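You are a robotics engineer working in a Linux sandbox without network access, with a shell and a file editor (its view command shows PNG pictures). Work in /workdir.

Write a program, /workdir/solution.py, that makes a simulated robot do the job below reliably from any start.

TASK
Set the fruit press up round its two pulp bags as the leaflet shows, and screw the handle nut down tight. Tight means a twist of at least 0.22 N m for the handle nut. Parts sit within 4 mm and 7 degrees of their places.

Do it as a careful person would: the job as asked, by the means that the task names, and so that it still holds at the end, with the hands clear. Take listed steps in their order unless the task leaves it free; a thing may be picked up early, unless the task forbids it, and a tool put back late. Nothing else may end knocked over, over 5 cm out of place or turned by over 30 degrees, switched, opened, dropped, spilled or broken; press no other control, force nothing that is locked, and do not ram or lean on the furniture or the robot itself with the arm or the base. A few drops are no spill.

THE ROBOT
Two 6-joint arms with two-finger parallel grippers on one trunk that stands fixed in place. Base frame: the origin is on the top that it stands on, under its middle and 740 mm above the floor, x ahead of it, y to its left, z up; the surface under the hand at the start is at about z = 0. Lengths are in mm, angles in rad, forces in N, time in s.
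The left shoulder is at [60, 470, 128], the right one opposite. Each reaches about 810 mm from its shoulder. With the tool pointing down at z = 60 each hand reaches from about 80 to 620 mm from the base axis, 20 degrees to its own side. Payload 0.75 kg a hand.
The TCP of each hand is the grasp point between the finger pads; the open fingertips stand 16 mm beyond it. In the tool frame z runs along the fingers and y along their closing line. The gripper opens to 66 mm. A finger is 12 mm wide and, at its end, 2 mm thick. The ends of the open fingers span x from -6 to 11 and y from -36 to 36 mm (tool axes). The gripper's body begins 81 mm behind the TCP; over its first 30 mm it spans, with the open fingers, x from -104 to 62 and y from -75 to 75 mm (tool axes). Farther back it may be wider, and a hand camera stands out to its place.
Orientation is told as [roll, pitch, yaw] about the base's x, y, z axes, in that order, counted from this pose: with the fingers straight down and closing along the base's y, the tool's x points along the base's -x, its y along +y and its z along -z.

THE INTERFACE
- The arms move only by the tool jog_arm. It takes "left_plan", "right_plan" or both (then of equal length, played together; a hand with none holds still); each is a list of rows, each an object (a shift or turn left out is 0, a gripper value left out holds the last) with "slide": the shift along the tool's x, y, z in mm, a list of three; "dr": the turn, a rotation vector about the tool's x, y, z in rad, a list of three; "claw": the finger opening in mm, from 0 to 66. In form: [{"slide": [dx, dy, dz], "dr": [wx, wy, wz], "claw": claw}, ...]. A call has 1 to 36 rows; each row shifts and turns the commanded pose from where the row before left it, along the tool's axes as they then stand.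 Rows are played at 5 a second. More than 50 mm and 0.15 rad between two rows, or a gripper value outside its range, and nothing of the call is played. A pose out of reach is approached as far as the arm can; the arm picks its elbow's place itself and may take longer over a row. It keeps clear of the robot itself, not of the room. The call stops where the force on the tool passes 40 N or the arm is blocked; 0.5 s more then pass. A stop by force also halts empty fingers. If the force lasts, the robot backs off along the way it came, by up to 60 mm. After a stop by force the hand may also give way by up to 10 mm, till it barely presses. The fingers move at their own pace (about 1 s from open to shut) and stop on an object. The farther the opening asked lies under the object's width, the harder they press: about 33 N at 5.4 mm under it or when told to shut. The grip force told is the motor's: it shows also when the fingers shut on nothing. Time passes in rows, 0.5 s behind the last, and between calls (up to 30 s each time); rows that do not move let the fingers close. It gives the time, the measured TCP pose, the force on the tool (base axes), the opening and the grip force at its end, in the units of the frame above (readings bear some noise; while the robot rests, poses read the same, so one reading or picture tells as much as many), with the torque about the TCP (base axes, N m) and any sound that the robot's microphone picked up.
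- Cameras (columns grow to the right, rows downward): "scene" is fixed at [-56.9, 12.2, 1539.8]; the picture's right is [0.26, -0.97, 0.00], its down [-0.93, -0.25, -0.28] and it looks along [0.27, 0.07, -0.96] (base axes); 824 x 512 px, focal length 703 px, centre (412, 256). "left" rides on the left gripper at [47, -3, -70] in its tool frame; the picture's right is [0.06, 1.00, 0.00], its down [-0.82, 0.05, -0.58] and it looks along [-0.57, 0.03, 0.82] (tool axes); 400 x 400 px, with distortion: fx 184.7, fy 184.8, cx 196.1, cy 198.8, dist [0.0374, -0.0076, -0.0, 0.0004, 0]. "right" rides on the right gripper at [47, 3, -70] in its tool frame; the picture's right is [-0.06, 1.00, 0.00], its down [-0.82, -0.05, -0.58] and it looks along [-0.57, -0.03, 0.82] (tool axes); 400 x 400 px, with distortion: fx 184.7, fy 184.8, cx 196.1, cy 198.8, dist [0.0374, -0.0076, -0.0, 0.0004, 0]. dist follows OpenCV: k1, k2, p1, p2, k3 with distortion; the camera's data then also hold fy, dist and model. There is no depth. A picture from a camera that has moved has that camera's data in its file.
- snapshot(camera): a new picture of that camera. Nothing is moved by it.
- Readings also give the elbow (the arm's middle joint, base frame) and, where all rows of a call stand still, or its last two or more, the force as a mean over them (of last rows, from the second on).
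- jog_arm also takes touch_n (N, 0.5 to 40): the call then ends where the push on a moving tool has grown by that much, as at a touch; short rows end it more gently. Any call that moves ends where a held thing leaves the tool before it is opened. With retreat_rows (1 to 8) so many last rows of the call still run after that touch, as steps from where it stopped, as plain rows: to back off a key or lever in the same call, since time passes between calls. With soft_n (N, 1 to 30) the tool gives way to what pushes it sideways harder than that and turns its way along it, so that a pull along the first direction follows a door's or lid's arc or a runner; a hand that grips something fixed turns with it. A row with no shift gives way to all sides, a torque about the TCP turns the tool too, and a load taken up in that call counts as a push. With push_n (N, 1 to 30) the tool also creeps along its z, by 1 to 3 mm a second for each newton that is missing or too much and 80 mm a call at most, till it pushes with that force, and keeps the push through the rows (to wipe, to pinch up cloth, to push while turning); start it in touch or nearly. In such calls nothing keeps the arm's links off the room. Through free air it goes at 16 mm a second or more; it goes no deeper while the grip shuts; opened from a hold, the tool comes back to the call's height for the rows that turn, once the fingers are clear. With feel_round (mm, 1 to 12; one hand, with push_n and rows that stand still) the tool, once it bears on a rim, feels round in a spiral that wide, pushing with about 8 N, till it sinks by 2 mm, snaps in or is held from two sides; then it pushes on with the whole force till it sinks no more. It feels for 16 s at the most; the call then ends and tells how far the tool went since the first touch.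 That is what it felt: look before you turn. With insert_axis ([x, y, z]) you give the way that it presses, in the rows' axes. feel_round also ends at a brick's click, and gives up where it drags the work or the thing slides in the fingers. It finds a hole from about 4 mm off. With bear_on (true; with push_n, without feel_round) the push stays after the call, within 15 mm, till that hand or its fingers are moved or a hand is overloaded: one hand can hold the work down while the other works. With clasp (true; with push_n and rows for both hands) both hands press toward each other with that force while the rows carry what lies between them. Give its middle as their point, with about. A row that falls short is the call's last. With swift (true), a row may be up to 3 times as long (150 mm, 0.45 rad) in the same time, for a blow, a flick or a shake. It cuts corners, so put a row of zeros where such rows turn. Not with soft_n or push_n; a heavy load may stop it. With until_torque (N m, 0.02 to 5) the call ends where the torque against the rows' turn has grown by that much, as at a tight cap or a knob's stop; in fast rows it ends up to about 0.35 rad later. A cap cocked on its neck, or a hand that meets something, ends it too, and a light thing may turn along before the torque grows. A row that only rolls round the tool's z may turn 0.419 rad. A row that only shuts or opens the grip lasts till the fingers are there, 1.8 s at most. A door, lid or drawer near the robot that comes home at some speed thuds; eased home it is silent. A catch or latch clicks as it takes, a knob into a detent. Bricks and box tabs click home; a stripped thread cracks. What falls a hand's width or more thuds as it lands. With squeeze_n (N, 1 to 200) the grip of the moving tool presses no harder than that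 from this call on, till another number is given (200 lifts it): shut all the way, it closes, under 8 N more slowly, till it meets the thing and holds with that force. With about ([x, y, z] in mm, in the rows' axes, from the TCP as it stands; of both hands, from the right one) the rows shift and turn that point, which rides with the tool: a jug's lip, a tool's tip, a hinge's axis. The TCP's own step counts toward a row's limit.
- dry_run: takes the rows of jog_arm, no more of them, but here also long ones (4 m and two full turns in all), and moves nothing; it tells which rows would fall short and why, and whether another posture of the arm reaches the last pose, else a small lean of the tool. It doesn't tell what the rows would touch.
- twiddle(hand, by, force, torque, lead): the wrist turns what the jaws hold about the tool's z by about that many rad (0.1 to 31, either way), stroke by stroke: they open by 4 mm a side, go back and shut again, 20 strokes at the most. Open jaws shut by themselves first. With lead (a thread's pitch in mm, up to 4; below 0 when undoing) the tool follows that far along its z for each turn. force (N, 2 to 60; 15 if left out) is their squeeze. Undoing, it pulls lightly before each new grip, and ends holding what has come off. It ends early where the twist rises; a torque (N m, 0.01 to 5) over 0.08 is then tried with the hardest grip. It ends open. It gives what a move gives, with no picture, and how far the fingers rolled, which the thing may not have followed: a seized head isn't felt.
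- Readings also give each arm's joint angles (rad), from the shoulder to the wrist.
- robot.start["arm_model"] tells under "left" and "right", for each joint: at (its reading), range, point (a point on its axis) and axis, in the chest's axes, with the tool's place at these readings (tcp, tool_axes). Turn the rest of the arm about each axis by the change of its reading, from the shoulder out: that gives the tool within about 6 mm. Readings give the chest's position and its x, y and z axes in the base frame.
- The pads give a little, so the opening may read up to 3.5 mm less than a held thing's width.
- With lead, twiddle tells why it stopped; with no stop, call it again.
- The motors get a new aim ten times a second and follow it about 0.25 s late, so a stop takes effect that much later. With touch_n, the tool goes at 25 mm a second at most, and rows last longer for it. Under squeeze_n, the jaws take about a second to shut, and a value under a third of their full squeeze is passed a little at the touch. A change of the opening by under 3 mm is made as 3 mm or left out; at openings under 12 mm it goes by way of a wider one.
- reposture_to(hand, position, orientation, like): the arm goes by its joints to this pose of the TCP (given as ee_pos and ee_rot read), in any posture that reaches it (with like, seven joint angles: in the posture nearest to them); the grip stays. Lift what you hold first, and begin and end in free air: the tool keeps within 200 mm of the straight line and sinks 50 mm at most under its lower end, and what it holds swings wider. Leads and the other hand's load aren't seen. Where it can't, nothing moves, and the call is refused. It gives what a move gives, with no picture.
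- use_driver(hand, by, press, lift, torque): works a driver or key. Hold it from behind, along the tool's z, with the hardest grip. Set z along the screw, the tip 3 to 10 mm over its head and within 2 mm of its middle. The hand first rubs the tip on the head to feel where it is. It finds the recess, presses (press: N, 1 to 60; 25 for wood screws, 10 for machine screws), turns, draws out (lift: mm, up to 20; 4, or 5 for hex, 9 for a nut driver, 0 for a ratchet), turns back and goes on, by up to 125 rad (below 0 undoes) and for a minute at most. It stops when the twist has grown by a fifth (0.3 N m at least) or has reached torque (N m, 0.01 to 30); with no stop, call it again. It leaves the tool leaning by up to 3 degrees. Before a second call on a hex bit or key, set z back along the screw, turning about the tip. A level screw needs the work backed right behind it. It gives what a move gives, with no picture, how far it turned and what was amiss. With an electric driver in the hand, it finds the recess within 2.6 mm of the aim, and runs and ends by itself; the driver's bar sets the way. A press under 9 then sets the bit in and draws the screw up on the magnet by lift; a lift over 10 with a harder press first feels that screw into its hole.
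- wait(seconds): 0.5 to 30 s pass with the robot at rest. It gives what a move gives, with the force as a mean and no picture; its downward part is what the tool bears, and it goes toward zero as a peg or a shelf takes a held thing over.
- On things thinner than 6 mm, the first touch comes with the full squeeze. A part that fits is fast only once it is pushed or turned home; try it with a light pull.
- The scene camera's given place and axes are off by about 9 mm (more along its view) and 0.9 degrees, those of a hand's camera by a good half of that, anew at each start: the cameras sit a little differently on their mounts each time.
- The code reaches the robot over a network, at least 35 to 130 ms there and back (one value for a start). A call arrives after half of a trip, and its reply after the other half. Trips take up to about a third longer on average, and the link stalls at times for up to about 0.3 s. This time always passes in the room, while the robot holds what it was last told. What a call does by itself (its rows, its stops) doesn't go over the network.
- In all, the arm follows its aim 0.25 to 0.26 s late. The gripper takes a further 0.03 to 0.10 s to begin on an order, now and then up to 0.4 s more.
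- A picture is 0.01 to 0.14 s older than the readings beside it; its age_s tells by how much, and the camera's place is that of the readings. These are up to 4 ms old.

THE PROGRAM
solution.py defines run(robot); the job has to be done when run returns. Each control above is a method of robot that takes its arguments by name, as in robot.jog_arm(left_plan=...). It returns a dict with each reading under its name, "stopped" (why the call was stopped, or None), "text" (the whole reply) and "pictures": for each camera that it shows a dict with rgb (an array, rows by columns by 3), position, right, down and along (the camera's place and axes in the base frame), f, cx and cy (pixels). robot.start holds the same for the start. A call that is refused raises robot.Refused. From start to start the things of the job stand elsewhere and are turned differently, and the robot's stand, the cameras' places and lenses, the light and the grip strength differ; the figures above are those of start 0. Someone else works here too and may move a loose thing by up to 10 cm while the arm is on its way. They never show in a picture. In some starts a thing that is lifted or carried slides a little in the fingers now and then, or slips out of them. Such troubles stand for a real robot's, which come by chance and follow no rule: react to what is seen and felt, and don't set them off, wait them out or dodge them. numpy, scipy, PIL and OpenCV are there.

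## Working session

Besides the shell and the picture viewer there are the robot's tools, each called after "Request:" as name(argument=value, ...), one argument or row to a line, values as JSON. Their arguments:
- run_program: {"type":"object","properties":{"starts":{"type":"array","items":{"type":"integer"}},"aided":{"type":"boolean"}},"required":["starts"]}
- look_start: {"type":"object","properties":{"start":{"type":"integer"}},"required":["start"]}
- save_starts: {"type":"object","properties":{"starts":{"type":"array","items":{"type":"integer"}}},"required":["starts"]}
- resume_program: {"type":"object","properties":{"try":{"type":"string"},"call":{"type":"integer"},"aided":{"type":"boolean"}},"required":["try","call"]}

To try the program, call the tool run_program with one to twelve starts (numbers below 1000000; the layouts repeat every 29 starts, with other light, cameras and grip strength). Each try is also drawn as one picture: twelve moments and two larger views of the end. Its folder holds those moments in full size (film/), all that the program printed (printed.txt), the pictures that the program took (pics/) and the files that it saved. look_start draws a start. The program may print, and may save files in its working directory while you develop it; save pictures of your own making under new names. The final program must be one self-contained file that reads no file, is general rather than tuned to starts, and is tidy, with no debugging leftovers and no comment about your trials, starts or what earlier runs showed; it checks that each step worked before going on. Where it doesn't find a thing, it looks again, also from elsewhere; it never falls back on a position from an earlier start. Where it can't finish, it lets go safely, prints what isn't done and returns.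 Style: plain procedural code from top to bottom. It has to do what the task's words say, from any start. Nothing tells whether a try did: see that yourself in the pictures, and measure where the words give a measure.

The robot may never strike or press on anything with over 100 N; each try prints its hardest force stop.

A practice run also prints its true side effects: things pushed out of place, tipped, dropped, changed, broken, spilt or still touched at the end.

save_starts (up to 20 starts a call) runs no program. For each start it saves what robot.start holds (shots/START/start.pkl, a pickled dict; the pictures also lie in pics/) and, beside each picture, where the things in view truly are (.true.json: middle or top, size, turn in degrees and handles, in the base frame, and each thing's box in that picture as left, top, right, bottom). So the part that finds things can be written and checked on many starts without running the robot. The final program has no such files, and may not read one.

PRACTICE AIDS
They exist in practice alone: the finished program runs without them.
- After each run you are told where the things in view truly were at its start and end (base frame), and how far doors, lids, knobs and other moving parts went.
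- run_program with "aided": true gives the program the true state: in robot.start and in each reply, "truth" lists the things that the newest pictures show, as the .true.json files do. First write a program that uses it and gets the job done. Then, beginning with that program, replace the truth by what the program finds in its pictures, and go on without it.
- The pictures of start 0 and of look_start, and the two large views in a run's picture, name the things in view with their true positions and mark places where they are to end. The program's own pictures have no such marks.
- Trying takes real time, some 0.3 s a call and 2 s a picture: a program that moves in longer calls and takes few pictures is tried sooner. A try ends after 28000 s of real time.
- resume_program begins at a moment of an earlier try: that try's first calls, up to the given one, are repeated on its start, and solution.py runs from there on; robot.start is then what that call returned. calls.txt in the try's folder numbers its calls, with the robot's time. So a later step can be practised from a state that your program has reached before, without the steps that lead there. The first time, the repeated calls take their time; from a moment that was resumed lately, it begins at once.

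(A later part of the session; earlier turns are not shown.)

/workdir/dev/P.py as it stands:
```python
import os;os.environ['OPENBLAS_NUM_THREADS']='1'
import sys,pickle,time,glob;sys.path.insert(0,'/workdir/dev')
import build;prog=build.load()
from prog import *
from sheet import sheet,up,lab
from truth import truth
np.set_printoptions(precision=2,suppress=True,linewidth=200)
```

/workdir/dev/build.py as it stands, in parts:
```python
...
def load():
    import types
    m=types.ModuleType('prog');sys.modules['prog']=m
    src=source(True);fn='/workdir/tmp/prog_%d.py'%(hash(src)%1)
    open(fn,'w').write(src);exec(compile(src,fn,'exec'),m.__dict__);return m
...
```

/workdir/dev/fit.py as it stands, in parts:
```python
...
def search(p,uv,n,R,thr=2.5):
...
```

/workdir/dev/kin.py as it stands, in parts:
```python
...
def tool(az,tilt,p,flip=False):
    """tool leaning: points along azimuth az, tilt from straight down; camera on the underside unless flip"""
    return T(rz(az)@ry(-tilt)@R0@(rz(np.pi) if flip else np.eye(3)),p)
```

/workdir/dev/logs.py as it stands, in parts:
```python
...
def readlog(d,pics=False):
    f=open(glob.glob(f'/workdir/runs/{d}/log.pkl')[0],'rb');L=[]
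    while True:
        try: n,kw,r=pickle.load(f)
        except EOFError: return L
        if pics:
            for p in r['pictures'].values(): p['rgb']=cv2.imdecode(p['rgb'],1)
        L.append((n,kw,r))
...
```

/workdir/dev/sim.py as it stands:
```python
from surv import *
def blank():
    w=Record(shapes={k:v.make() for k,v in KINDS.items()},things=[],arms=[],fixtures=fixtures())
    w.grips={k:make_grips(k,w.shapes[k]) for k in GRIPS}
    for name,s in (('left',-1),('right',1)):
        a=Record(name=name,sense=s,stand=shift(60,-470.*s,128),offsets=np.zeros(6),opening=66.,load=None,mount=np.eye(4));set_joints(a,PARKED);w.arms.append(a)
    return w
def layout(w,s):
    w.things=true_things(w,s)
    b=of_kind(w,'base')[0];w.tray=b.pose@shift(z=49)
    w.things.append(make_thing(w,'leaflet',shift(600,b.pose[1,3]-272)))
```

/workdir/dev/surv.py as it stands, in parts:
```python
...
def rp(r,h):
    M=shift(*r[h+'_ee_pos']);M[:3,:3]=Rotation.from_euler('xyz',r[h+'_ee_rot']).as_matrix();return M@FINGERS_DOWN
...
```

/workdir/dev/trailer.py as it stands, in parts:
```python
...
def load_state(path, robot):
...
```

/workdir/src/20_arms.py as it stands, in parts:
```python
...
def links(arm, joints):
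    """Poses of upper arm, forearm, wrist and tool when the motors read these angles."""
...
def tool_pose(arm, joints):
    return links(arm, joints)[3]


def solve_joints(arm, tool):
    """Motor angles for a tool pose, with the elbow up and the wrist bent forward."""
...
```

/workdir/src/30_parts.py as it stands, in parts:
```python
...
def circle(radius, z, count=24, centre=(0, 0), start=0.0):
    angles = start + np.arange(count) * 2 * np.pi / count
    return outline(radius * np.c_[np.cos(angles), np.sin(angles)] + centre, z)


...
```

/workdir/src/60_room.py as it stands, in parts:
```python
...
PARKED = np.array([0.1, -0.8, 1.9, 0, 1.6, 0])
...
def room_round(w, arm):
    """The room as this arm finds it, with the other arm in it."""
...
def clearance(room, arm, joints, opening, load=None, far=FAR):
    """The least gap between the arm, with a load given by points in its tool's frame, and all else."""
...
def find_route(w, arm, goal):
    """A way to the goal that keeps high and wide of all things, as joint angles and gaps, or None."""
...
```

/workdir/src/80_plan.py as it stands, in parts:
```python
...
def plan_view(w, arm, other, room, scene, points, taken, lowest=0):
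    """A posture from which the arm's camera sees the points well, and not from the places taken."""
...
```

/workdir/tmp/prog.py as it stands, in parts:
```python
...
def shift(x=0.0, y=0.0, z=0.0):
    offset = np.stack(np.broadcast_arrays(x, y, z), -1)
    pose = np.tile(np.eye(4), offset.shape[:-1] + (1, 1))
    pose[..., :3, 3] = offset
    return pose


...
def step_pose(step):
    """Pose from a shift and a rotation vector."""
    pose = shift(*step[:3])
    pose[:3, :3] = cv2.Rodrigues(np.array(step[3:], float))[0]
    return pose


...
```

View /workdir/runs/016_start14/film.png

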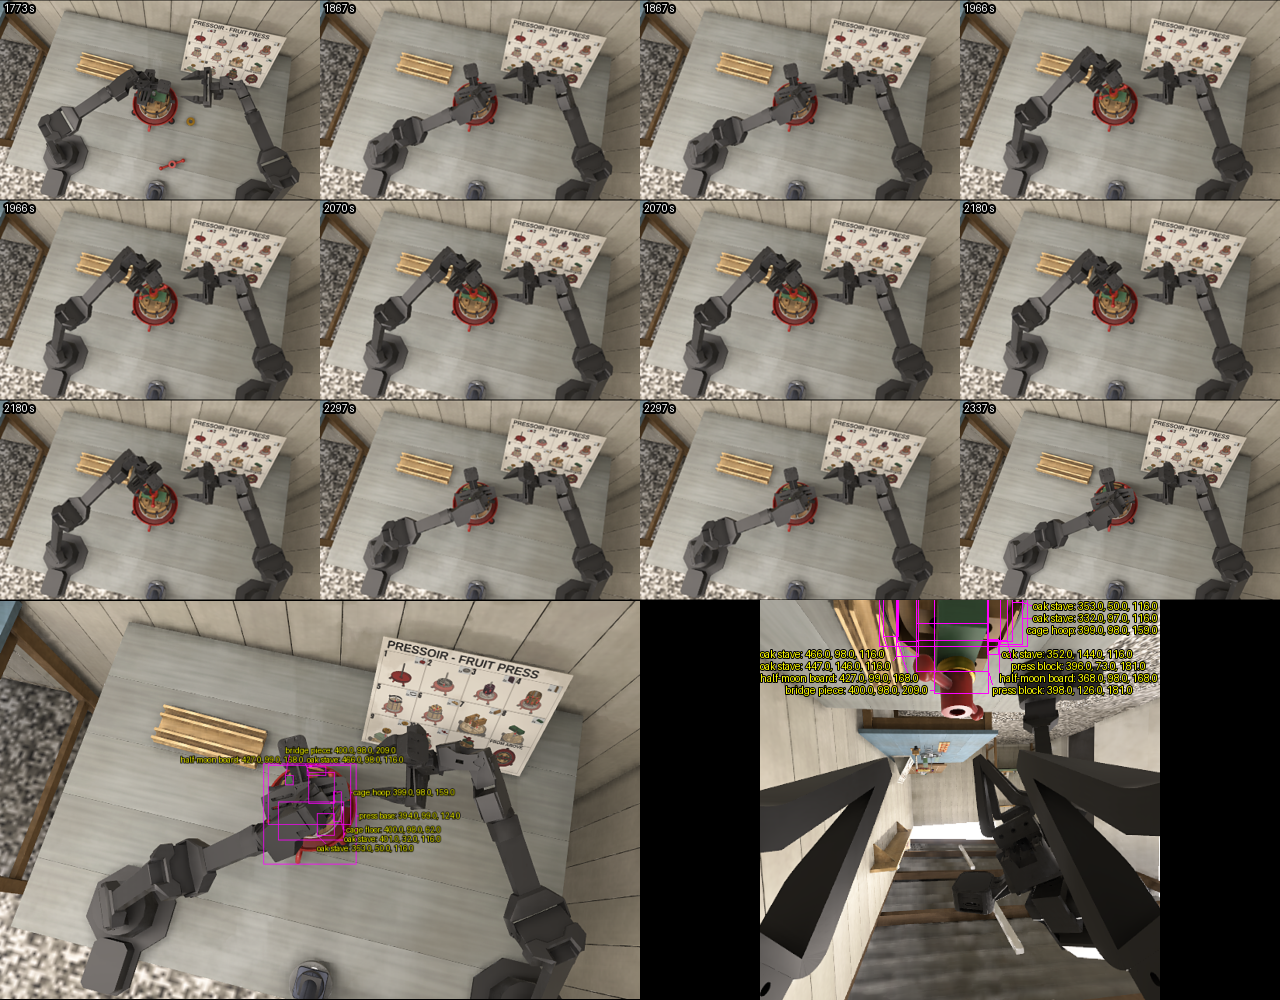

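```bash
cd /workdir
for r in 014_start15 014_start6 012_start0; do echo == $r; cat runs/$r/printed.txt | cut -c1-150 | head -14; done; grep -B7 -A3 RECOVER runs/014_start15/trace.txt | grep -A10 -B3 "fingers 0" | cut -c1-150 | head -50
```

```text
== 014_start15
[53 128s] map 22 cpu 34 ba 0.34 ra 0.67 le 0.48 fl 0.57 ba 0.84 ba 0.73 ho 0.40 pl 0.75 wa 0.28 nu 0.67 st 0.63 st 0.61 st 0.64 st 0.58 st 0.56 st 0.5
Trying again: a bag does not sit right.
Trying again: a bag does not sit right.
Trying again: a stave does not sit right.
Trying again: a board slipped out of the right hand.
Trying again: a board slipped out of the right hand.
Trying again: a block does not go down into its place.
Trying again: a block does not go down into its place.
Trying again: a block does not go down into its place.
Trying again: a block does not go down into its place.
Trying again: a block does not go down into its place.
[1403 2682s] CRASH Traceback (most recent call last):
  File "solution.py", line 2024, in run
    _run(_Proxy(robot))
== 014_start6
[53 128s] map 22 cpu 31 ba 0.45 ra 0.41 le 0.54 fl 0.68 ba 0.91 ba 0.75 ho 0.54 pl 0.80 wa 0.58 nu 0.67 st 0.70 st 0.64 st 0.63 st 0.63 st 0.63 st 0.6
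Trying again: the right arm was stopped: stopped in row 5 (right hand): the arm was blocked; the commanded pose is now the measured one.
Trying again: a stave does not sit right.
Trying again: a stave does not sit right.
Trying again: the grip on a stave missed.
Trying again: a stave does not sit right.
Trying again: the left arm was stopped: stopped in row 5 (left hand): the force on the tool passed its limit at 42 N (the readings are from after the 
Trying again: the left arm was stopped: stopped in row 3 (left hand): the force on the tool passed its limit at 48 N (the readings are from after the 
Trying again: no room to set a hoop down.
Trying again: no room to set a hoop down.
Trying again: no room to set a hoop down.
[576 1059s] CRASH Traceback (most recent call last):
  File "solution.py", line 2024, in run
    _run(_Proxy(robot))
== 012_start0
[53 126s] map 22 cpu 34 ba 0.42 ra 0.66 le 0.42 fl 0.61 ba 0.87 ba 0.75 ho 0.46 pl 0.70 wa 0.39 nu 0.69 st 0.69 st 0.62 st 0.62 st 0.59 st 0.58 st 0.5
[393 628s] CRASH Traceback (most recent call last):
  File "solution.py", line 1780, in run
    _run(_Proxy(robot))
    ~~~~^^^^^^^^^^^^^^^
  File "solution.py", line 1655, in run
    assemble(w)
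    ~~~~~~~~^^^
  File "solution.py", line 1647, in assemble
    carry_out(w, plan_move(w, kind))
    ~~~~~~~~~^^^^^^^^^^^^^^^^^^^^^^^
  File "solution.py", line 1637, in carry_out
    put(w, move, watcher)
    ~~~^^^^^^^^^^^^^^^^^^
[664 1160]    glide 50 err [-1.1 -0.   0.7] F [ 0.1 -0.1  0.6]
[665 1161]    glide 23 err [-0.1  0.5  0.1] F [0.6 0.3 0.9]
[665 1161] settle 0 calls 0.5
[666 1163] fingers 0 -> 8.6
[667 1164]    glide 38 err [ 0.7  0.5 -0.2] F [ 0.4  0.5 -2.2]
[667 1164] settle 0 calls 1.1
[667 1164]    route 58 pts mingap 15
[668 1168] RECOVER
[668 1168]    route 39 pts mingap 47
[669 1172] travel right err 2.2
[669 1172]    route 21 pts mingap 26
--
[686 1221]    route 38 pts mingap 46
[687 1224] travel left err 2.3
--
[689 1226]    glide 46 err [-0.4 -3.3 -0.7] F [-2.5 -1.9  0.4]
[690 1228]    glide 23 err [-0.2 -0.2  1. ] F [-1.8 -1.4  0.4]
[690 1228] settle 0 calls 0.5
[691 1229] fingers 0 -> 8.6
[692 1231] RECOVER
[692 1231]    route 36 pts mingap 47
[693 1235] travel right err 3.0
[693 1235]    route 52 pts mingap 18
--
[842 1513]    glide 9 err [-0.2 -1.  -2.1] F [1.8 5.5 0.6]
[843 1514]    glide 9 err [-0.   0.2  0.7] F [1.5 4.9 0.5]
[844 1516]    glide 8 err [0.5 0.9 1.4] F [0.3 4.3 0.8]
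[845 1517]    glide 4 err [0.2 0.1 5. ] F [-1.4  2.9  5.3]
[846 1524] jiggle z 165.3
```

```bash
cd /workdir && sed -n '/MOVE.*hoop/,$p' runs/014_start6/trace.txt | cut -c1-190 | head -30; python - <<'EOF'
import sys;sys.path.insert(0,'dev')
from logs import *
for d in ('014_start15','012_start0','014_start6'):
    L=readlog(d)
    for i,(n,kw,r) in enumerate(L):
        if r.get('stopped'):
            h='left' if 'left_plan' in kw else 'right'
            p=[x for x in L[:i] if h+'_ee_pos' in x[2]][-1][2]
            print(d,i,h,len(kw[h+'_plan']),'rows','dt %.1f'%(r['time']-p['time']),p[h+'_ee_pos'],'->',r[h+'_ee_pos'],r[h+'_grip_width'],r['stopped'][:90],[l for l in r['text'].split('\n') if 'sound' in l or 'heard' in l])
EOF
```

```text
[557 1017] ==== MOVE 20 hoop left final tilt 40 w 11 from [241. 372.] to [ 399. -100.] cpu 62
[557 1017]    route 30 pts mingap 48
[558 1022] travel left err 2.1
[558 1022]    route 20 pts mingap 31
[559 1025] travel right err 2.8
[560 1025] locate (-0.2 -1.4 2.2 | -0.1 -0.0 0.3) sup 0.50 merit 0.46 n 1562
[561 1026]    glide 42 err [-0.1 -1.2  0.4] F [ 3.4  0.4 -0.7]
[562 1028]    glide 23 err [ 1.2 -0.5  1.1] F [1.  0.3 1.6]
[563 1029]    glide 1 err [-1.2 -0.1 -0.6] F [0.1 1.1 0.8]
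[563 1029] settle 1 calls 0.9
[564 1030] fingers 0 -> 11.5
[565 1031]    glide 38 err [-1.1  1.7 -1.1] F [-0.9 -1.  -3.5]
[565 1031] settle 0 calls 1.5
[565 1031]    route 54 pts mingap 32
[566 1036] travel left err 27.7
[568 1036] fit (-1.7 1.7 0.3 | -1.2 -0.5 0.6) sup 0.05 n 794 views 0.24/1080(-0.4 -0.8 -0.9 | 0.0 -0.1 -0.1) 0.47/1338(1.4 1.0 0.1 | -0.1 -0.0 -0.3)
[569 1039]    glide 29 err [21.2 12.7 24.5] F [ 0.9 17.3 25.6]
[570 1040] RECOVER
[570 1040]    route 57 pts mingap 27
[572 1052] travel left err 6.3
[573 1052] fit (2.5 -5.2 -24.0 | -15.3 1.0 -1.1) sup 0.63 n 504 views 0.63/504(-0.0 0.0 -0.0 | -0.0 0.0 -0.0)
[574 1056]    glide 7 err [ 1.4  3.4 -3.8] F [-0.1  1.3 -1.3]
[574 1056] settle 1 calls 5.1
[575 1058]    glide 31 err [ 2.  -4.1 12.5] F [-0.4  9.3 29.3]
[576 1059] RECOVER
[576 1059] RECOVER
[576 1059] RECOVER
[576 1059] RECOVER
014_start15 668 right 20 rows dt 4.1 [335.6, -352.0, 72.4] -> [437.0, -72.2, 266.0] 0.0 stopped in row 15 (right hand): the held thing left the tool; the commanded pose is now th ['heard: thud']
014_start15 692 right 6 rows dt 2.0 [436.7, -139.7, 37.5] -> [436.4, -139.2, 73.7] 0.0 stopped in row 6 (right hand): the held thing left the tool; the commanded pose is now the []
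012_start0 393 right 23 rows dt 2.4 [123.2, 147.4, 149.6] -> [255.6, 37.4, 304.6] 0.0 stopped in row 10 (right hand): the held thing left the tool; the commanded pose is now th ['heard: thud']
014_start6 64 right 36 rows dt 2.3 [246.6, 121.1, 68.3] -> [243.0, 96.1, 30.6] 18.0 stopped in row 5 (right hand): the arm was blocked; the commanded pose is now the measured []
014_start6 570 left 6 rows dt 1.6 [415.8, 4.4, 306.4] -> [417.1, 6.6, 305.4] 14.4 stopped in row 5 (left hand): the force on the tool passed its limit at 42 N (the readings []
014_start6 576 left 3 rows dt 1.1 [182.1, 155.1, 28.1] -> [182.2, 154.7, 28.3] 11.5 stopped in row 3 (left hand): the force on the tool passed its limit at 48 N (the readings []
```

```bash
cd /workdir && python - <<'EOF'
import re,glob,numpy as np
for d in sorted(glob.glob('runs/01[234]_*/trace.txt')):
    mv=None;n=0;out=[]
    for l in open(d):
        if 'MOVE' in l: mv=' '.join(l.split()[4:12]);n+=1
        m=re.search(r'\] fit \((.*?)\) sup (\S+)',l)
        if m:
            v=np.array(m[1].replace('|','').split(),float)
            if np.linalg.norm(v[:3])>4.5 or np.linalg.norm(v[3:])>4.5 or float(m[2])<.35: out.append(f"   {l.split()[0]} {mv} ({m[1]}) {m[2]}")
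    print(d,n,'moves');print('\n'.join(out[:9]))
EOF
```

```text
runs/012_start0/trace.txt 12 moves

runs/012_start3/trace.txt 10 moves
   [96 2 bag right final tilt 30 w 39 (0.6 -4.2 3.3 | -1.0 0.1 0.2) 0.92
runs/012_start4/trace.txt 14 moves

runs/012_start6/trace.txt 1 moves

runs/014_start14/trace.txt 25 moves
   [286 9 stave left final tilt 30 w 9 (0.8 5.4 -1.3 | 1.1 -0.1 0.1) 0.83
runs/014_start15/trace.txt 27 moves
   [131 3 bag right final tilt 30 w 39 (-1.7 4.7 -1.8 | 3.7 0.9 -0.6) 0.88
   [235 6 stave left final tilt 20 w 42 (-3.9 -5.1 -0.5 | -2.6 1.9 -0.3) 0.60
   [256 6 stave left final tilt 20 w 42 (-3.1 -2.6 -2.5 | -1.5 1.9 -0.1) 0.54
   [270 6 stave left final tilt 20 w 42 (-2.3 3.9 -1.5 | 2.2 1.8 -0.1) 0.60
   [318 8 stave right final tilt 40 w 42 (-6.2 0.8 -3.7 | 0.9 4.0 -1.8) 0.76
   [461 14 stave right final tilt 30 w 9 (-2.6 -3.4 1.4 | -0.5 0.7 -1.3) 0.68
   [513 15 stave right final tilt 40 w 9 (-2.0 3.8 -5.4 | 0.6 0.1 0.5) 0.76
   [1236 26 block right final tilt 40 w 24 (-3.5 -0.6 -2.6 | -1.4 6.4 0.3) 0.74
runs/014_start3/trace.txt 14 moves

runs/014_start4/trace.txt 28 moves
   [208 6 stave left final tilt 30 w 9 (-6.2 2.1 1.7 | 0.4 3.4 -1.4) 0.82
   [425 14 stave right final tilt 30 w 9 (-2.2 -3.8 1.3 | -0.4 0.3 -1.5) 0.71
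runs/014_start6/trace.txt 20 moves
   [66 1 floor right final tilt 30 w 17 (0.0 -0.4 -0.9 | -2.5 0.5 -0.1) 0.31
   [392 13 stave right final tilt 30 w 9 (0.1 5.7 0.5 | 1.0 -0.1 -0.1) 0.74
   [543 19 stave right final tilt 30 w 9 (-0.6 -4.8 3.6 | -2.0 0.0 -1.7) 0.75
   [568 20 hoop left final tilt 40 w 11 (-1.7 1.7 0.3 | -1.2 -0.5 0.6) 0.05
   [573 20 hoop left final tilt 40 w 11 (2.5 -5.2 -24.0 | -15.3 1.0 -1.1) 0.63
```

```bash
cd /workdir && python - <<'EOF'
import re,glob,numpy as np
for d in sorted(glob.glob('runs/014_*/trace.txt')):
    L=open(d).read().split('\n');print(d)
    for i,l in enumerate(L):
        if 'MOVE' in l: mv=' '.join(l.split()[5:12])
        if '] lower' in l: lo=l.split('lower')[1]
        if 'CHECK' in l and ('stave' in mv or 'bag' in mv) and ('RECOVER' in L[i+1] or 'start4' in d):
            print(' ',l.split()[0],mv.replace('final ',''),lo,l.split('CHECK')[1].split('views')[0],'FAIL' if 'RECOVER' in L[i+1] else '')
EOF
cat dev/surv.py | head -60
```

```text
runs/014_start14/trace.txt
  [260 stave left tilt 30 w 9  True (1.1 4.1 1.0 | 1.0 -0.3 0.3)  (-0.5 -1.4 2.4 | -2.0 0.3 0.8) sup 0.60 n 321  FAIL
runs/014_start15/trace.txt
  [103 bag right tilt 30 w 39  True (1.3 2.8 0.4 | 0.5 -0.0 -0.4)  (-1.7 0.8 0.7 | -0.4 0.2 0.6) sup 0.78 n 196  FAIL
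  [176 bag left tilt 30 w 39  True (0.8 -2.9 1.2 | -0.7 -0.4 0.3)  (0.8 -0.9 -0.3 | -0.5 0.2 0.3) sup 0.68 n 200  FAIL
  [484 stave right tilt 30 w 9  True (-0.9 3.5 1.7 | 0.7 0.0 0.2)  (2.0 1.5 0.9 | -1.9 -1.2 -0.4) sup 0.44 n 252  FAIL
runs/014_start3/trace.txt
runs/014_start4/trace.txt
  [119 bag right tilt 30 w 39  True (0.5 2.1 1.4 | 0.4 -0.2 0.0)  (-1.1 -1.3 -0.5 | -0.6 0.3 0.2) sup 0.81 n 195  
  [143 bag right tilt 20 w 39  True (-1.7 -1.2 1.2 | -0.5 0.5 -0.2)  (1.7 -0.5 -1.2 | -0.7 -0.5 0.1) sup 0.69 n 200  
  [169 stave left tilt 20 w 42  True (-4.3 -0.5 1.6 | -0.1 1.0 -0.1)  (4.4 0.3 -0.6 | 0.3 -1.2 -0.4) sup 0.87 n 301  
  [198 stave left tilt 30 w 9  True (-1.9 -2.3 1.4 | -0.7 0.1 -0.8)  (1.7 0.5 0.7 | 0.7 -1.2 0.3) sup 0.72 n 205  
  [222 stave left tilt 30 w 9  True (-3.7 1.6 0.9 | 0.8 0.5 0.7)  (3.7 -1.1 0.3 | -0.6 -0.8 -0.5) sup 0.77 n 276  
  [248 stave left tilt 30 w 9  True (1.1 0.7 1.1 | 0.5 0.0 -0.1)  (-0.1 -0.2 -0.3 | -0.4 -0.4 -0.5) sup 0.80 n 280  
  [274 stave left tilt 30 w 9  True (0.2 -2.7 1.3 | -0.7 -0.0 -0.1)  (-0.0 -0.0 1.9 | 1.5 -1.9 -0.6) sup 0.59 n 223  FAIL
  [321 stave left tilt 30 w 9  True (-0.7 -1.8 1.2 | -0.4 0.2 -0.2)  (1.2 0.2 0.2 | 0.5 -0.5 0.6) sup 0.76 n 218  
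  [351 stave left tilt 40 w 9  True (1.6 -0.6 1.0 | -0.5 -0.2 0.3)  (0.2 -0.6 -0.0 | 0.4 -0.0 0.1) sup 0.71 n 269  
  [394 stave right tilt 30 w 9  True (1.4 1.8 1.4 | 0.6 -0.2 -0.1)  (-0.3 -1.2 -0.1 | -0.5 -0.2 -0.3) sup 0.65 n 276  
  [441 stave right tilt 30 w 9  True (-1.2 2.3 1.5 | 0.7 0.1 0.8)  (-0.7 3.2 0.8 | 0.3 1.2 -6.5) sup 0.36 n 192  FAIL
  [482 stave right tilt 30 w 9  True (-1.7 2.4 1.1 | 0.9 -0.1 0.6)  (-1.3 0.0 -0.1 | -0.0 2.0 -2.6) sup 0.48 n 189  FAIL
  [523 stave right tilt 30 w 9  True (-1.1 1.9 1.2 | 0.5 0.0 0.5)  (2.0 0.5 1.1 | 0.2 -1.2 -0.7) sup 0.69 n 199  
runs/014_start6/trace.txt
  [366 stave right tilt 30 w 9  True (1.7 3.9 1.2 | 1.0 -0.2 -0.2)  (0.1 0.9 3.1 | -1.8 -0.4 0.6) sup 0.46 n 329  FAIL
  [455 stave right tilt 30 w 9  True (2.0 1.7 1.5 | 0.5 -0.5 -0.7)  (-0.4 1.3 -0.1 | 0.3 0.3 -0.1) sup 0.72 n 253  FAIL
  [517 stave right tilt 30 w 9  True (1.1 3.4 1.3 | 0.7 -0.7 1.0)  (-0.1 0.5 -2.3 | 2.0 1.0 -2.3) sup 0.48 n 234  FAIL
from P import *
def world(L):
    w=Record(shapes={k:v.make() for k,v in KINDS.items()},things=[],arms=[])
    for l,(name,s) in zip(L,(('left',-1),('right',1))):
        p=l['pic'];r=l['r']
        arm=Record(name=name,sense=s,stand=shift(60,-470.*s,128),offsets=np.zeros(6),errors=np.zeros(18),opening=66.,lens=Record(fx=p['f'],fy=p['fy'],cx=p['cx'],cy=p['cy'],k1=p['dist'][0],k2=p['dist'][1]))
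        arm.told=Record(sense=s,stand=arm.stand,offsets=np.zeros(6),mount=inv(rp(r,name))@camera_pose(p));arm.mount=mount_from_fingers(arm,p['rgb'],r[name+'_grip_width'])
        rgb=p['rgb'][:150].reshape(-1,3).astype(np.float32);arm.white=np.median(rgb[likeness(['grey'],rgb,np.array([128,120,108.]))[0]>.3],0)
        w.arms.append(arm)
    return w
def rp(r,h):
    M=shift(*r[h+'_ee_pos']);M[:3,:3]=Rotation.from_euler('xyz',r[h+'_ee_rot']).as_matrix();return M@FINGERS_DOWN
def views(w,L,tags=('survey',)):
    V=[]
    for l in L:
        if l['tag'] in tags and l['cam']!='scene':
            for a in w.arms: a.joints=solve_joints(a.told,rp(l['r'],a.name));a.opening=l['r'][a.name+'_grip_width']
            V.append(make_view(w,w.arms[l['cam']=='right'],l['pic']))
    return V
def draw(v,things,f=2,box=None,mask=True):
    im=v.rgb.copy()
    if mask: im[...,2][v.near<4000]=np.minimum(im[...,2][v.near<4000].astype(int)+50,255)
    x0,y0,x1,y1=box or (0,0,400,400);im=up(im[y0:y1,x0:x1],f)
    for t in things:
        p=edge_points(v,t,things)
        for u in project(v.lens,apply(inv(v.pose)@t.pose,p.points)): cv2.circle(im,tuple(np.round(((u-[x0,y0]+.5)*f-.5)*8).astype(int)),6,(0,255,255),-1,cv2.LINE_AA,3)
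    return im
KIND={'press base':('base',90),'cage floor':('floor',90),'oak stave':('stave',90),'cage hoop':('hoop',90),'pulp bag':('bag',90),'half-moon board':('board',90),'press block':('block',90)}
def true_things(w,s,doubt=None):
    T=[]
    for t in truth(s):
        if t['name'] not in KIND: continue
        k,d=KIND[t['name']]
        pose=shift(t['centre'][0],t['centre'][1],max(0,t['foot_top_z'][0]))@turn(Z,(t['yaw']+d)*DEG)
        if k=='bag': pose=pose@shift(-0.75)
        if k=='base': pose=pose@shift(3.2)
        T.append(make_thing(w,k,pose,spread(.4,.4,.2,.01,.01,.5) if doubt is None else doubt))
    return T

def compare(w,s):
    T=true_things(w,s);T=[t for t in T if of_kind(w,t.kind)]
    A=np.array([th.pose[:3,3] for th in T]);B=np.array([min((x.pose[:3,3] for x in of_kind(w,th.kind)),key=lambda x:norm(x-th.pose[:3,3])) for th in T]);ok=norm(A-B,axis=1)<30;A=A[ok];B=B[ok]
    off=np.eye(4);off[:3,:3]=Rotation.align_vectors(A-A.mean(0),B-B.mean(0))[0].as_matrix();off[:3,3]=A.mean(0)-off[:3,:3]@B.mean(0)
    out=[]
    for th in T:
        c=min(of_kind(w,th.kind),key=lambda x:norm((off@x.pose-th.pose)[:3,3]));d=inv(th.pose)@off@c.pose;P=KINDS[th.kind].period;out.append('%s %.1f/%.0f'%(th.kind[:2],norm(d[:3,3]),(heading(d)/DEG+P/2)%P-P/2))
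    return 'n=%d scale %.2f%% '%(len(w.things),100*(np.sqrt(B.var(0).sum()/A.var(0).sum())-1))+' '.join(out)+'\n   merit '+' '.join('%s %.2f'%(t.kind[:2],t.merit) for t in w.things),off
```

```bash
cd /workdir && cat > tmp/y2.py <<'EOF'
import sys;sys.path.insert(0,'dev')
from logs import *
for d in ('014_start6',):
    L=readlog(d);h='right';a=Record(sense=1,stand=shift(60,-470.,128),offsets=np.zeros(6));aim=rp(L[0][2],h)
    for i,(n,kw,r) in enumerate(L[:70]):
        if n!='jog_arm' or h+'_plan' not in kw: continue
        path=[aim]
        for row in kw[h+'_plan']:
            aim=aim@step_pose(np.r_[row.get('slide',[0]*3),row.get('dr',[0]*3)]);path.append(aim)
        if i>=62:
            print(i,'t',r['time'],'meas',np.array(r[h+'_joint angles'])[[0,1,3,4,5,6]],'F',r[h+'_ft_force'],'T',r[h+'_ft_torque'],'tcp',r[h+'_ee_pos'])
            if r['stopped']: print(solve_joints(a,np.array(path[:8])),np.array(path[:8])[:,:3,3]);print(r['text'][:600]);aim=rp(r,h)
    print(L[0][2]['arm_model']['right'])
EOF
python tmp/y2.py | cut -c1-900
```

```text
62 t 180.4 meas [ 1.41  0.99  0.62 -0.46  1.4  -1.77] F [0.6, 1.5, -5.9] T [0.03, 0.12, 0.05] tcp [245.8, 116.7, 52.1]
63 t 181.7 meas [ 1.41  0.99  0.57 -0.46  1.42 -1.79] F [0.4, 1.9, -4.6] T [-0.1, 0.21, -0.04] tcp [246.6, 121.1, 68.3]
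64 t 184.0 meas [ 1.41  0.98  0.71 -0.46  1.42 -1.78] F [-1.1, -3.9, -1.5] T [0.22, 0.0, 0.03] tcp [243.0, 96.1, 30.6]
[[ 1.41  0.95  0.58 -0.46  1.42 -1.79]
 [ 1.41  0.92  0.61 -0.46  1.42 -1.79]
 [ 1.41  0.87  0.65 -0.46  1.42 -1.79]
 [ 1.41  0.79  0.71 -0.46  1.43 -1.79]
 [ 1.41  0.69  0.78 -0.46  1.43 -1.79]
 [ 1.41  0.61  0.84 -0.46  1.44 -1.79]
 [ 1.43  0.53  0.94 -0.46  1.45 -1.78]
 [ 1.44  0.46  1.06 -0.46  1.45 -1.78]] [[246.16 123.82  89.35]
 [245.45 119.68  98.65]
 [244.5  114.26 116.84]
 [242.66 103.66 146.08]
 [240.09  88.62 179.07]
 [237.77  74.88 203.85]
 [226.65  55.26 210.96]
 [216.26  32.21 212.49]]
time: 184.0
left_ee_pos: [385.3, 9.6, 246.9]
left_ee_rot: [-0.017, -0.764, -1.333]
left_ft_force: [-0.2, -0.5, 1.3]
left_ft_torque: [-0.02, -0.02, 0.03]
left_grip_width: 65.9
left_gripper_force: 0.0
left_joint angles: [0.833, 0.279, 0.0, 1.319, 0.457, 0.904, -0.675]
left_elbow: [153.9, 365.8, 400.0]
right_ee_pos: [243.0, 96.1, 30.6]
right_ee_rot: [0.089, 0.448, -3.011]
right_ft_force: [-1.1, -3.9, -1.5]
right_ft_torque: [0.22, 0.0, 0.03]
right_grip_width: 18.0
right_gripper_force: 24.4
right_joint angles: [1.407, 0.981, 0.0, 0.707, -0.461, 1.424, -1.785]
right_elbow: [106.0, -191.1, 245.1]
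rig
65 t 187.3 meas [ 1.35  0.66  1.18 -0.27  0.84 -2.48] F [-0.4, 1.3, -3.4] T [-0.19, 0.2, -0.03] tcp [232.9, 117.3, 74.7]
67 t 189.3 meas [ 1.34  0.72  1.16 -0.24  0.83 -2.5 ] F [-2.0, -4.6, -0.5] T [0.03, -0.16, -0.05] tcp [233.1, 120.3, 45.4]
68 t 190.3 meas [ 1.34  0.72  1.17 -0.24  0.82 -2.5 ] F [0.0, 1.6, -0.8] T [0.09, -0.04, 0.07] tcp [232.5, 117.7, 40.3]
{'at': [0.87668, 0.11816, 0.0, 1.33221, 0.00227, 1.70554, 0.87022], 'range': [[-3.05433, 3.05433], [-1.81514, 1.22173], [0.0, 0.0], [0.03491, 3.10669], [-3.05433, 3.05433], [-1.8326, 2.19911], [-3.05433, 3.05433]], 'point': [[60.0, -470.0, -48.0], [60.0, -470.0, 0.0], [60.0, -470.0, 0.0], [120.5, -397.4, 290.9], [247.5, -244.8, 315.0], [311.0, -168.5, 327.0], [309.8, -169.5, 222.2]], 'axis': [[0.0, 0.0, 1.0], [-0.7686, 0.6397, 0.0], [0.0, 0.0, 0.0], [-0.7686, 0.6397, 0.0], [0.6351, 0.763, 0.1202], [-0.7688, 0.6395, 0.0023], [-0.011, -0.0095, -0.9999]], 'slides': [False, False, False, False, False, False, False], 'tcp': [308.9, -170.4, 127.3], 'tool_axes': [[-0.9999, -0.0059, 0.0102], [-0.006, 0.9999, -0.0094], [-0.0102, -0.0095, -0.9999]]}
```

```bash
cd /workdir && cat > tmp/y3.py <<'EOF'
import sys;sys.path.insert(0,'dev')
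from logs import *
import re
M={}
for d in ('014_start6','014_start3','014_start4','014_start14','014_start15','012_start0','012_start3','012_start4'):
    L=readlog(d);kinds=[]
    for l in open(f'runs/{d}/trace.txt'):
        if 'MOVE' in l: kinds.append((int(l[1:].split()[0]),l.split()[5]))
    for h,s in (('left',-1),('right',1)):
        a=Record(sense=s,stand=shift(60,-470.*s,128),offsets=np.zeros(6));aim=rp(L[0][2],h);pq=None;pg=0
        for i,(n,kw,r) in enumerate(L):
            if n!='jog_arm' or h+'_plan' not in kw: continue
            for row in kw[h+'_plan']: aim=aim@step_pose(np.r_[row.get('slide',[0]*3),row.get('dr',[0]*3)])
            q=solve_joints(a,rp(r,h));c=solve_joints(a,aim);up,fo,wr,to=links(a,q);R=lambda p:norm((p-a.stand)[:2,3])
            base=(.56*R(fo)+.85*(R(fo)+R(wr))/2+.85*R(to@shift(z=-110)))*.00981
            k=([x for j,x in kinds if j<i] or ['-'])[-1] if r[h+'_gripper_force']>5 else '-'
            if pq is not None and q[1]-pq[1]<-0.01 or r['stopped']:
                tau=-np.cross(to[:3,3]-a.stand[:3,3],r[h+'_ft_force'])@up[:3,1]/1000-np.array(r[h+'_ft_torque'])@up[:3,1]
                M.setdefault(k,[]).append((base,R(to),-tau,(q-c)[1]*1e3,(q[1]-pq[1])*1e3,d[4:],i))
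            if r['stopped']: aim=rp(r,h)
            pq=q
A=np.array([x[:4] for x in M['-']]);p=np.polyfit(A[:,0],A[:,2],1);print('unloaded fric',p,np.std(A[:,2]-np.polyval(p,A[:,0])),'max base',A[:,0].max())
for k,v in M.items():
    B=np.array([x[:4] for x in v]);m=np.median((B[:,2]-np.polyval(p,B[:,0]))/B[:,1]/.00981)
    v=sorted(v,key=lambda x:-(x[0]+m*x[1]*.00981))
    print(k,'m %.2f'%m,len(v),[('%.1f'%(x[0]+m*x[1]*.00981),'%.1f'%(x[0]+x[2]),round(x[3]),round(x[4])) for x in v[:4]])
EOF
python tmp/y3.py
```

```text
unloaded fric [ 0.06 -0.19] 0.39908101421731274 max base 9.959890357909853
- m -0.01 573 [('9.9', '10.0', 26, -36), ('9.8', '10.5', 28, -29), ('9.8', '11.1', 20, -232), ('9.8', '9.7', 0, -42)]
stave m 0.01 164 [('10.9', '12.8', 9, -43), ('10.6', '11.6', 44, -61), ('10.3', '11.3', 59, -13), ('10.1', '11.3', 41, -21)]
hoop m 0.23 16 [('9.4', '-8.3', -62, -21), ('9.3', '5.7', -84, -4), ('8.8', '8.7', 21, -78), ('7.5', '7.6', 25, -37)]
floor m 0.47 18 [('13.0', '13.6', 48, -22), ('12.8', '11.1', 1079, -8), ('12.0', '12.3', 32, -13), ('12.0', '12.5', 34, -38)]
bag m 0.32 39 [('12.0', '11.7', -4, -148), ('11.6', '12.2', 41, -120), ('11.6', '9.9', 24, -106), ('11.5', '11.0', 36, -12)]
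block m -0.01 128 [('9.8', '10.6', -5, -11), ('9.7', '10.2', 10, -14), ('9.7', '10.7', 13, -17), ('9.7', '8.3', -23, -16)]
board m -0.03 29 [('9.5', '11.1', 34, -35), ('9.1', '9.4', 25, -107), ('8.9', '9.2', 3, -12), ('8.9', '9.8', 10, -21)]
plate m -0.04 17 [('8.8', '9.3', 23, -32), ('8.7', '9.0', 23, -12), ('8.7', '9.0', 25, -11), ('8.7', '9.6', 29, -12)]
washer m 0.00 14 [('10.0', '12.0', 45, -31), ('7.4', '7.7', 29, -25), ('7.3', '7.6', 27, -10), ('7.3', '7.1', 35, -20)]
```

```bash
cd /workdir && ls runs/014_start3 | grep rec; tail -32 runs/014_start3/trace.txt | head -22 | cut -c1-170; grep -A3 "CHECK" runs/014_start14/trace.txt | grep seated | cut -c1-80; cat tmp/v3.py
```

```text
state_rec_c454.pkl
state_rec_c459.pkl
state_rec_c464.pkl
state_rec_c469.pkl
state_rec_c474.pkl
state_rec_c479.pkl
state_rec_c484.pkl
state_rec_c489.pkl
state_rec_c494.pkl
state_rec_c499.pkl
[489 881] travel right err 7.7
[489 881]    route None
[489 881] RECOVER
[490 884] fingers 66.0 -> 66.0
[490 884] travel right err 7.7
[491 885] fingers 66.0 -> 66.0
[491 885] travel left err 0.1
[493 886] fingers 66.0 -> 66.0
[493 886] travel left err 1.0
[494 886]    route None
[494 886] travel right err 7.8
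[494 886]    route None
[494 886] RECOVER
[495 889] fingers 66.0 -> 66.0
[495 889] travel right err 7.8
[496 890] fingers 66.0 -> 66.0
[496 890] travel left err 0.0
[498 891] fingers 66.0 -> 66.0
[498 891] travel left err 1.0
[499 891]    route None
[499 891] travel right err 7.9
[499 891]    route None
[78 197] seated (-0.2 0.2 1.4 | -0.3 -0.2 0.5)
[105 236] seated (-0.8 -1.7 1.0 | -0.3 0.2 -0.4)
[133 276] seated (0.7 1.4 0.4 | 1.9 -0.1 -1.1)
[157 310] seated (0.8 -0.2 0.5 | 0.2 -0.3 -0.1)
[183 345] seated (-0.1 0.1 1.5 | 0.1 -0.3 0.4)
[207 382] seated (0.3 -0.7 -0.4 | 0.1 -0.7 0.8)
[235 417] seated (0.9 -1.2 1.6 | -0.3 -0.9 -0.6)
[298 517] seated (-0.4 1.0 2.1 | 0.2 0.2 1.3)
[324 558] seated (1.3 1.1 1.2 | -0.0 -0.1 -1.1)
[370 643] seated (0.5 2.0 1.0 | 0.6 -0.2 0.5)
[413 710] seated (0.6 1.5 0.7 | 0.3 -0.5 0.1)
[479 813] seated (1.2 1.0 1.9 | -1.8 -0.1 1.2)
[506 852] seated (0.2 -0.9 2.0 | -0.1 -0.5 -3.4)
[534 896] seated (0.2 0.3 1.9 | 0.3 0.3 -2.4)
[690 1201] seated (-0.0 -0.8 1.9 | -1.6 0.1 0.0)
[776 1344] seated (-1.2 1.2 2.0 | 0.1 0.1 -0.5)
[1011 1775] seated (-1.3 1.1 2.1 | 0.0 -0.2 -0.0)
import sys;sys.path.insert(0,'dev')
from sim import *
t=time.time();w=blank();print(time.time()-t,{k:len(g.poses) for k,g in w.grips.items()},len(RADII),len(w.fixtures))
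for s in map(int,sys.argv[1:]):
    layout(w,s);t=time.time();out=[]
    try:
        old=pickle.load(open(f'tmp/det{s}.pkl','rb'))[0]
        w.things=[make_thing(w,x.kind,x.pose) for x in old.things];w.tray=w.things[0].pose@shift(z=49)
    except FileNotFoundError: pass
    for kind in STEPS:
        while any(not x.placed for x in of_kind(w,kind)):
            try: m=plan_move(w,kind)
            except RuntimeError as e:
                out.append('FAIL '+kind);x=[x for x in of_kind(w,kind) if not x.placed][0];x.pose=free_places(w,kind)[0][0];x.placed=True;continue
            tilt=np.degrees(np.arccos(-m.grip[2,2]));g=clearance(make_room(w,[m.thing]),m.arm,reach(m.arm,pick_tools(m.thing.pose,m.grip)),m.width+GAPE).min()
            g2=0 if m.stations is None else clearance(make_room(w,[m.thing]),m.arm,reach(m.arm,put_tools(m.stations,m.seat,m.grip)),m.width+GAPE).min()
            out.append('%s%s%s%d/%d(%.0f,%.0f)'%(kind[:2],'' if m.final else '*' if m.stations is not None else 'TURN%d'%np.degrees(wrap(heading(m.seat)-heading(m.thing.pose))),m.arm.name[0].upper(),tilt+.5,m.width,g,g2))
            m.thing.pose=m.seat;m.thing.placed=m.final;m.thing.regrips+=not m.final
            if m.thing.regrips>3: out.append('LOOP');m.thing.placed=True
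    print(s,round(time.time()-t),' '.join(out),flush=True)
```

```bash
cd /workdir && cat > tmp/y4.py <<'EOF'
import sys;sys.path.insert(0,'dev')
from logs import *
w=load_state('runs/014_start3/state_rec_c499.pkl',None);a=w.arms[0];print(a.joints,a.tool[:3,3],w.arms[1].joints)
spot=np.array([130,-133,20.]);points=np.vstack([circle(r,25,12,spot[:2]) for r in (30,70,110)])
room=room_round(w,a);v=plan_view(w,a,w.arms[1],room,w.things,points,[(a.tool@a.mount)[:3,3]],165);print(v,tool_pose(a,v)[:3,3])
P=np.linspace(a.joints,v,12);print(clearance(room,a,P,66.).round(),find_route(w,a,v) is None)
print([find_route(w,a,PARKED) is None]);a.joints=PARKED;print(find_route(w,a,v) is None)
EOF
python tmp/y4.py; cat dev/sim.py
```

```text
[1.22 0.08 1.75 0.6  0.7  2.3 ] [159.4  -16.09 199.97] [ 0.14 -0.8   1.88 -0.02  1.61  0.04]
[1.22 0.08 1.75 0.6  0.7  2.3 ] [159.4  -16.09 199.97]
[0 0]    route 1 pts mingap 60
[60. 60. 60. 60. 60. 60. 60. 60. 60. 60. 60. 60.] False
[0 0]    route 43 pts mingap 49
[False]
[0 0]    route 43 pts mingap 51
False
from surv import *
def blank():
    w=Record(shapes={k:v.make() for k,v in KINDS.items()},things=[],arms=[],fixtures=fixtures())
    w.grips={k:make_grips(k,w.shapes[k]) for k in GRIPS}
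    for name,s in (('left',-1),('right',1)):
        a=Record(name=name,sense=s,stand=shift(60,-470.*s,128),offsets=np.zeros(6),opening=66.,load=None,mount=np.eye(4));set_joints(a,PARKED);w.arms.append(a)
    return w
def layout(w,s):
    w.things=true_things(w,s)
    b=of_kind(w,'base')[0];w.tray=b.pose@shift(z=49)
    w.things.append(make_thing(w,'leaflet',shift(600,b.pose[1,3]-272)))
```

```bash
cd /workdir && cat > tmp/y4.py <<'EOF'
import sys;sys.path.insert(0,'dev')
from logs import *
w=load_state('runs/014_start3/state_rec_c499.pkl',None);a=w.arms[0]
t0=pickle.load(open('runs/014_start3/state_14_board_c%s.pkl'%glob.glob('runs/014_start3/state_14*')[0].split('_c')[-1][:-4],'rb')) if 0 else None
room=room_round(w,a)
for spot in ([130,-133],[125,-128],[135,-138]):
  points=np.vstack([circle(r,25,12,spot[:2]) for r in (30,70,110)]);taken=[(a.tool@a.mount)[:3,3]]
  for k in range(3):
    v=plan_view(w,a,w.arms[1],room,w.things,points,taken,165);taken.append((tool_pose(a,v)@a.mount)[:3,3])
    r=find_route(w,a,v);print(v,tool_pose(a,v)[:3,3].round(),clearance(room,a,np.linspace(a.joints,v,9),66.).round(),r is None)
EOF
python tmp/y4.py | grep -v route
```

```text
[1.22 0.08 1.75 0.6  0.7  2.3 ] [159. -16. 200.] [60. 60. 60. 60. 60. 60. 60. 60. 60.] False
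[ 2.05  0.78  0.63 -0.67  1.78  1.52] [-73. -60. 200.] [ 60.  27.  -0. -23. -38. -38. -23.   1.  24.] False
[ 1.94 -0.21  2.34 -1.24  0.76  0.21] [ 51.  91. 170.] [60. 60. 34. 28. 17. 25. 13. 34. 57.] False
[1.22 0.08 1.75 0.6  0.7  2.3 ] [159. -16. 200.] [60. 60. 60. 60. 60. 60. 60. 60. 60.] False
[ 2.06  0.77  0.66 -0.67  1.78  1.54] [-78. -55. 200.] [ 60.  27.  -1. -24. -38. -40. -23.   2.  23.] False
[ 1.97 -0.22  2.35 -1.23  0.78  0.22] [ 46.  96. 170.] [60. 59. 32. 25. 17. 27. 15. 40. 59.] False
[1.22 0.08 1.75 0.6  0.7  2.3 ] [159. -16. 200.] [60. 60. 60. 60. 60. 60. 60. 60. 60.] False
[ 2.03  0.8   0.6  -0.67  1.78  1.5 ] [-68. -65. 200.] [ 60.  28.   0. -22. -39. -35. -23.  -1.  24.] True
[ 1.09 -0.29  2.41  1.46  0.53 -0.19] [133.  99. 171.] [60. 60. 60. 56. 51. 50. 54. 57. 60.] False
```

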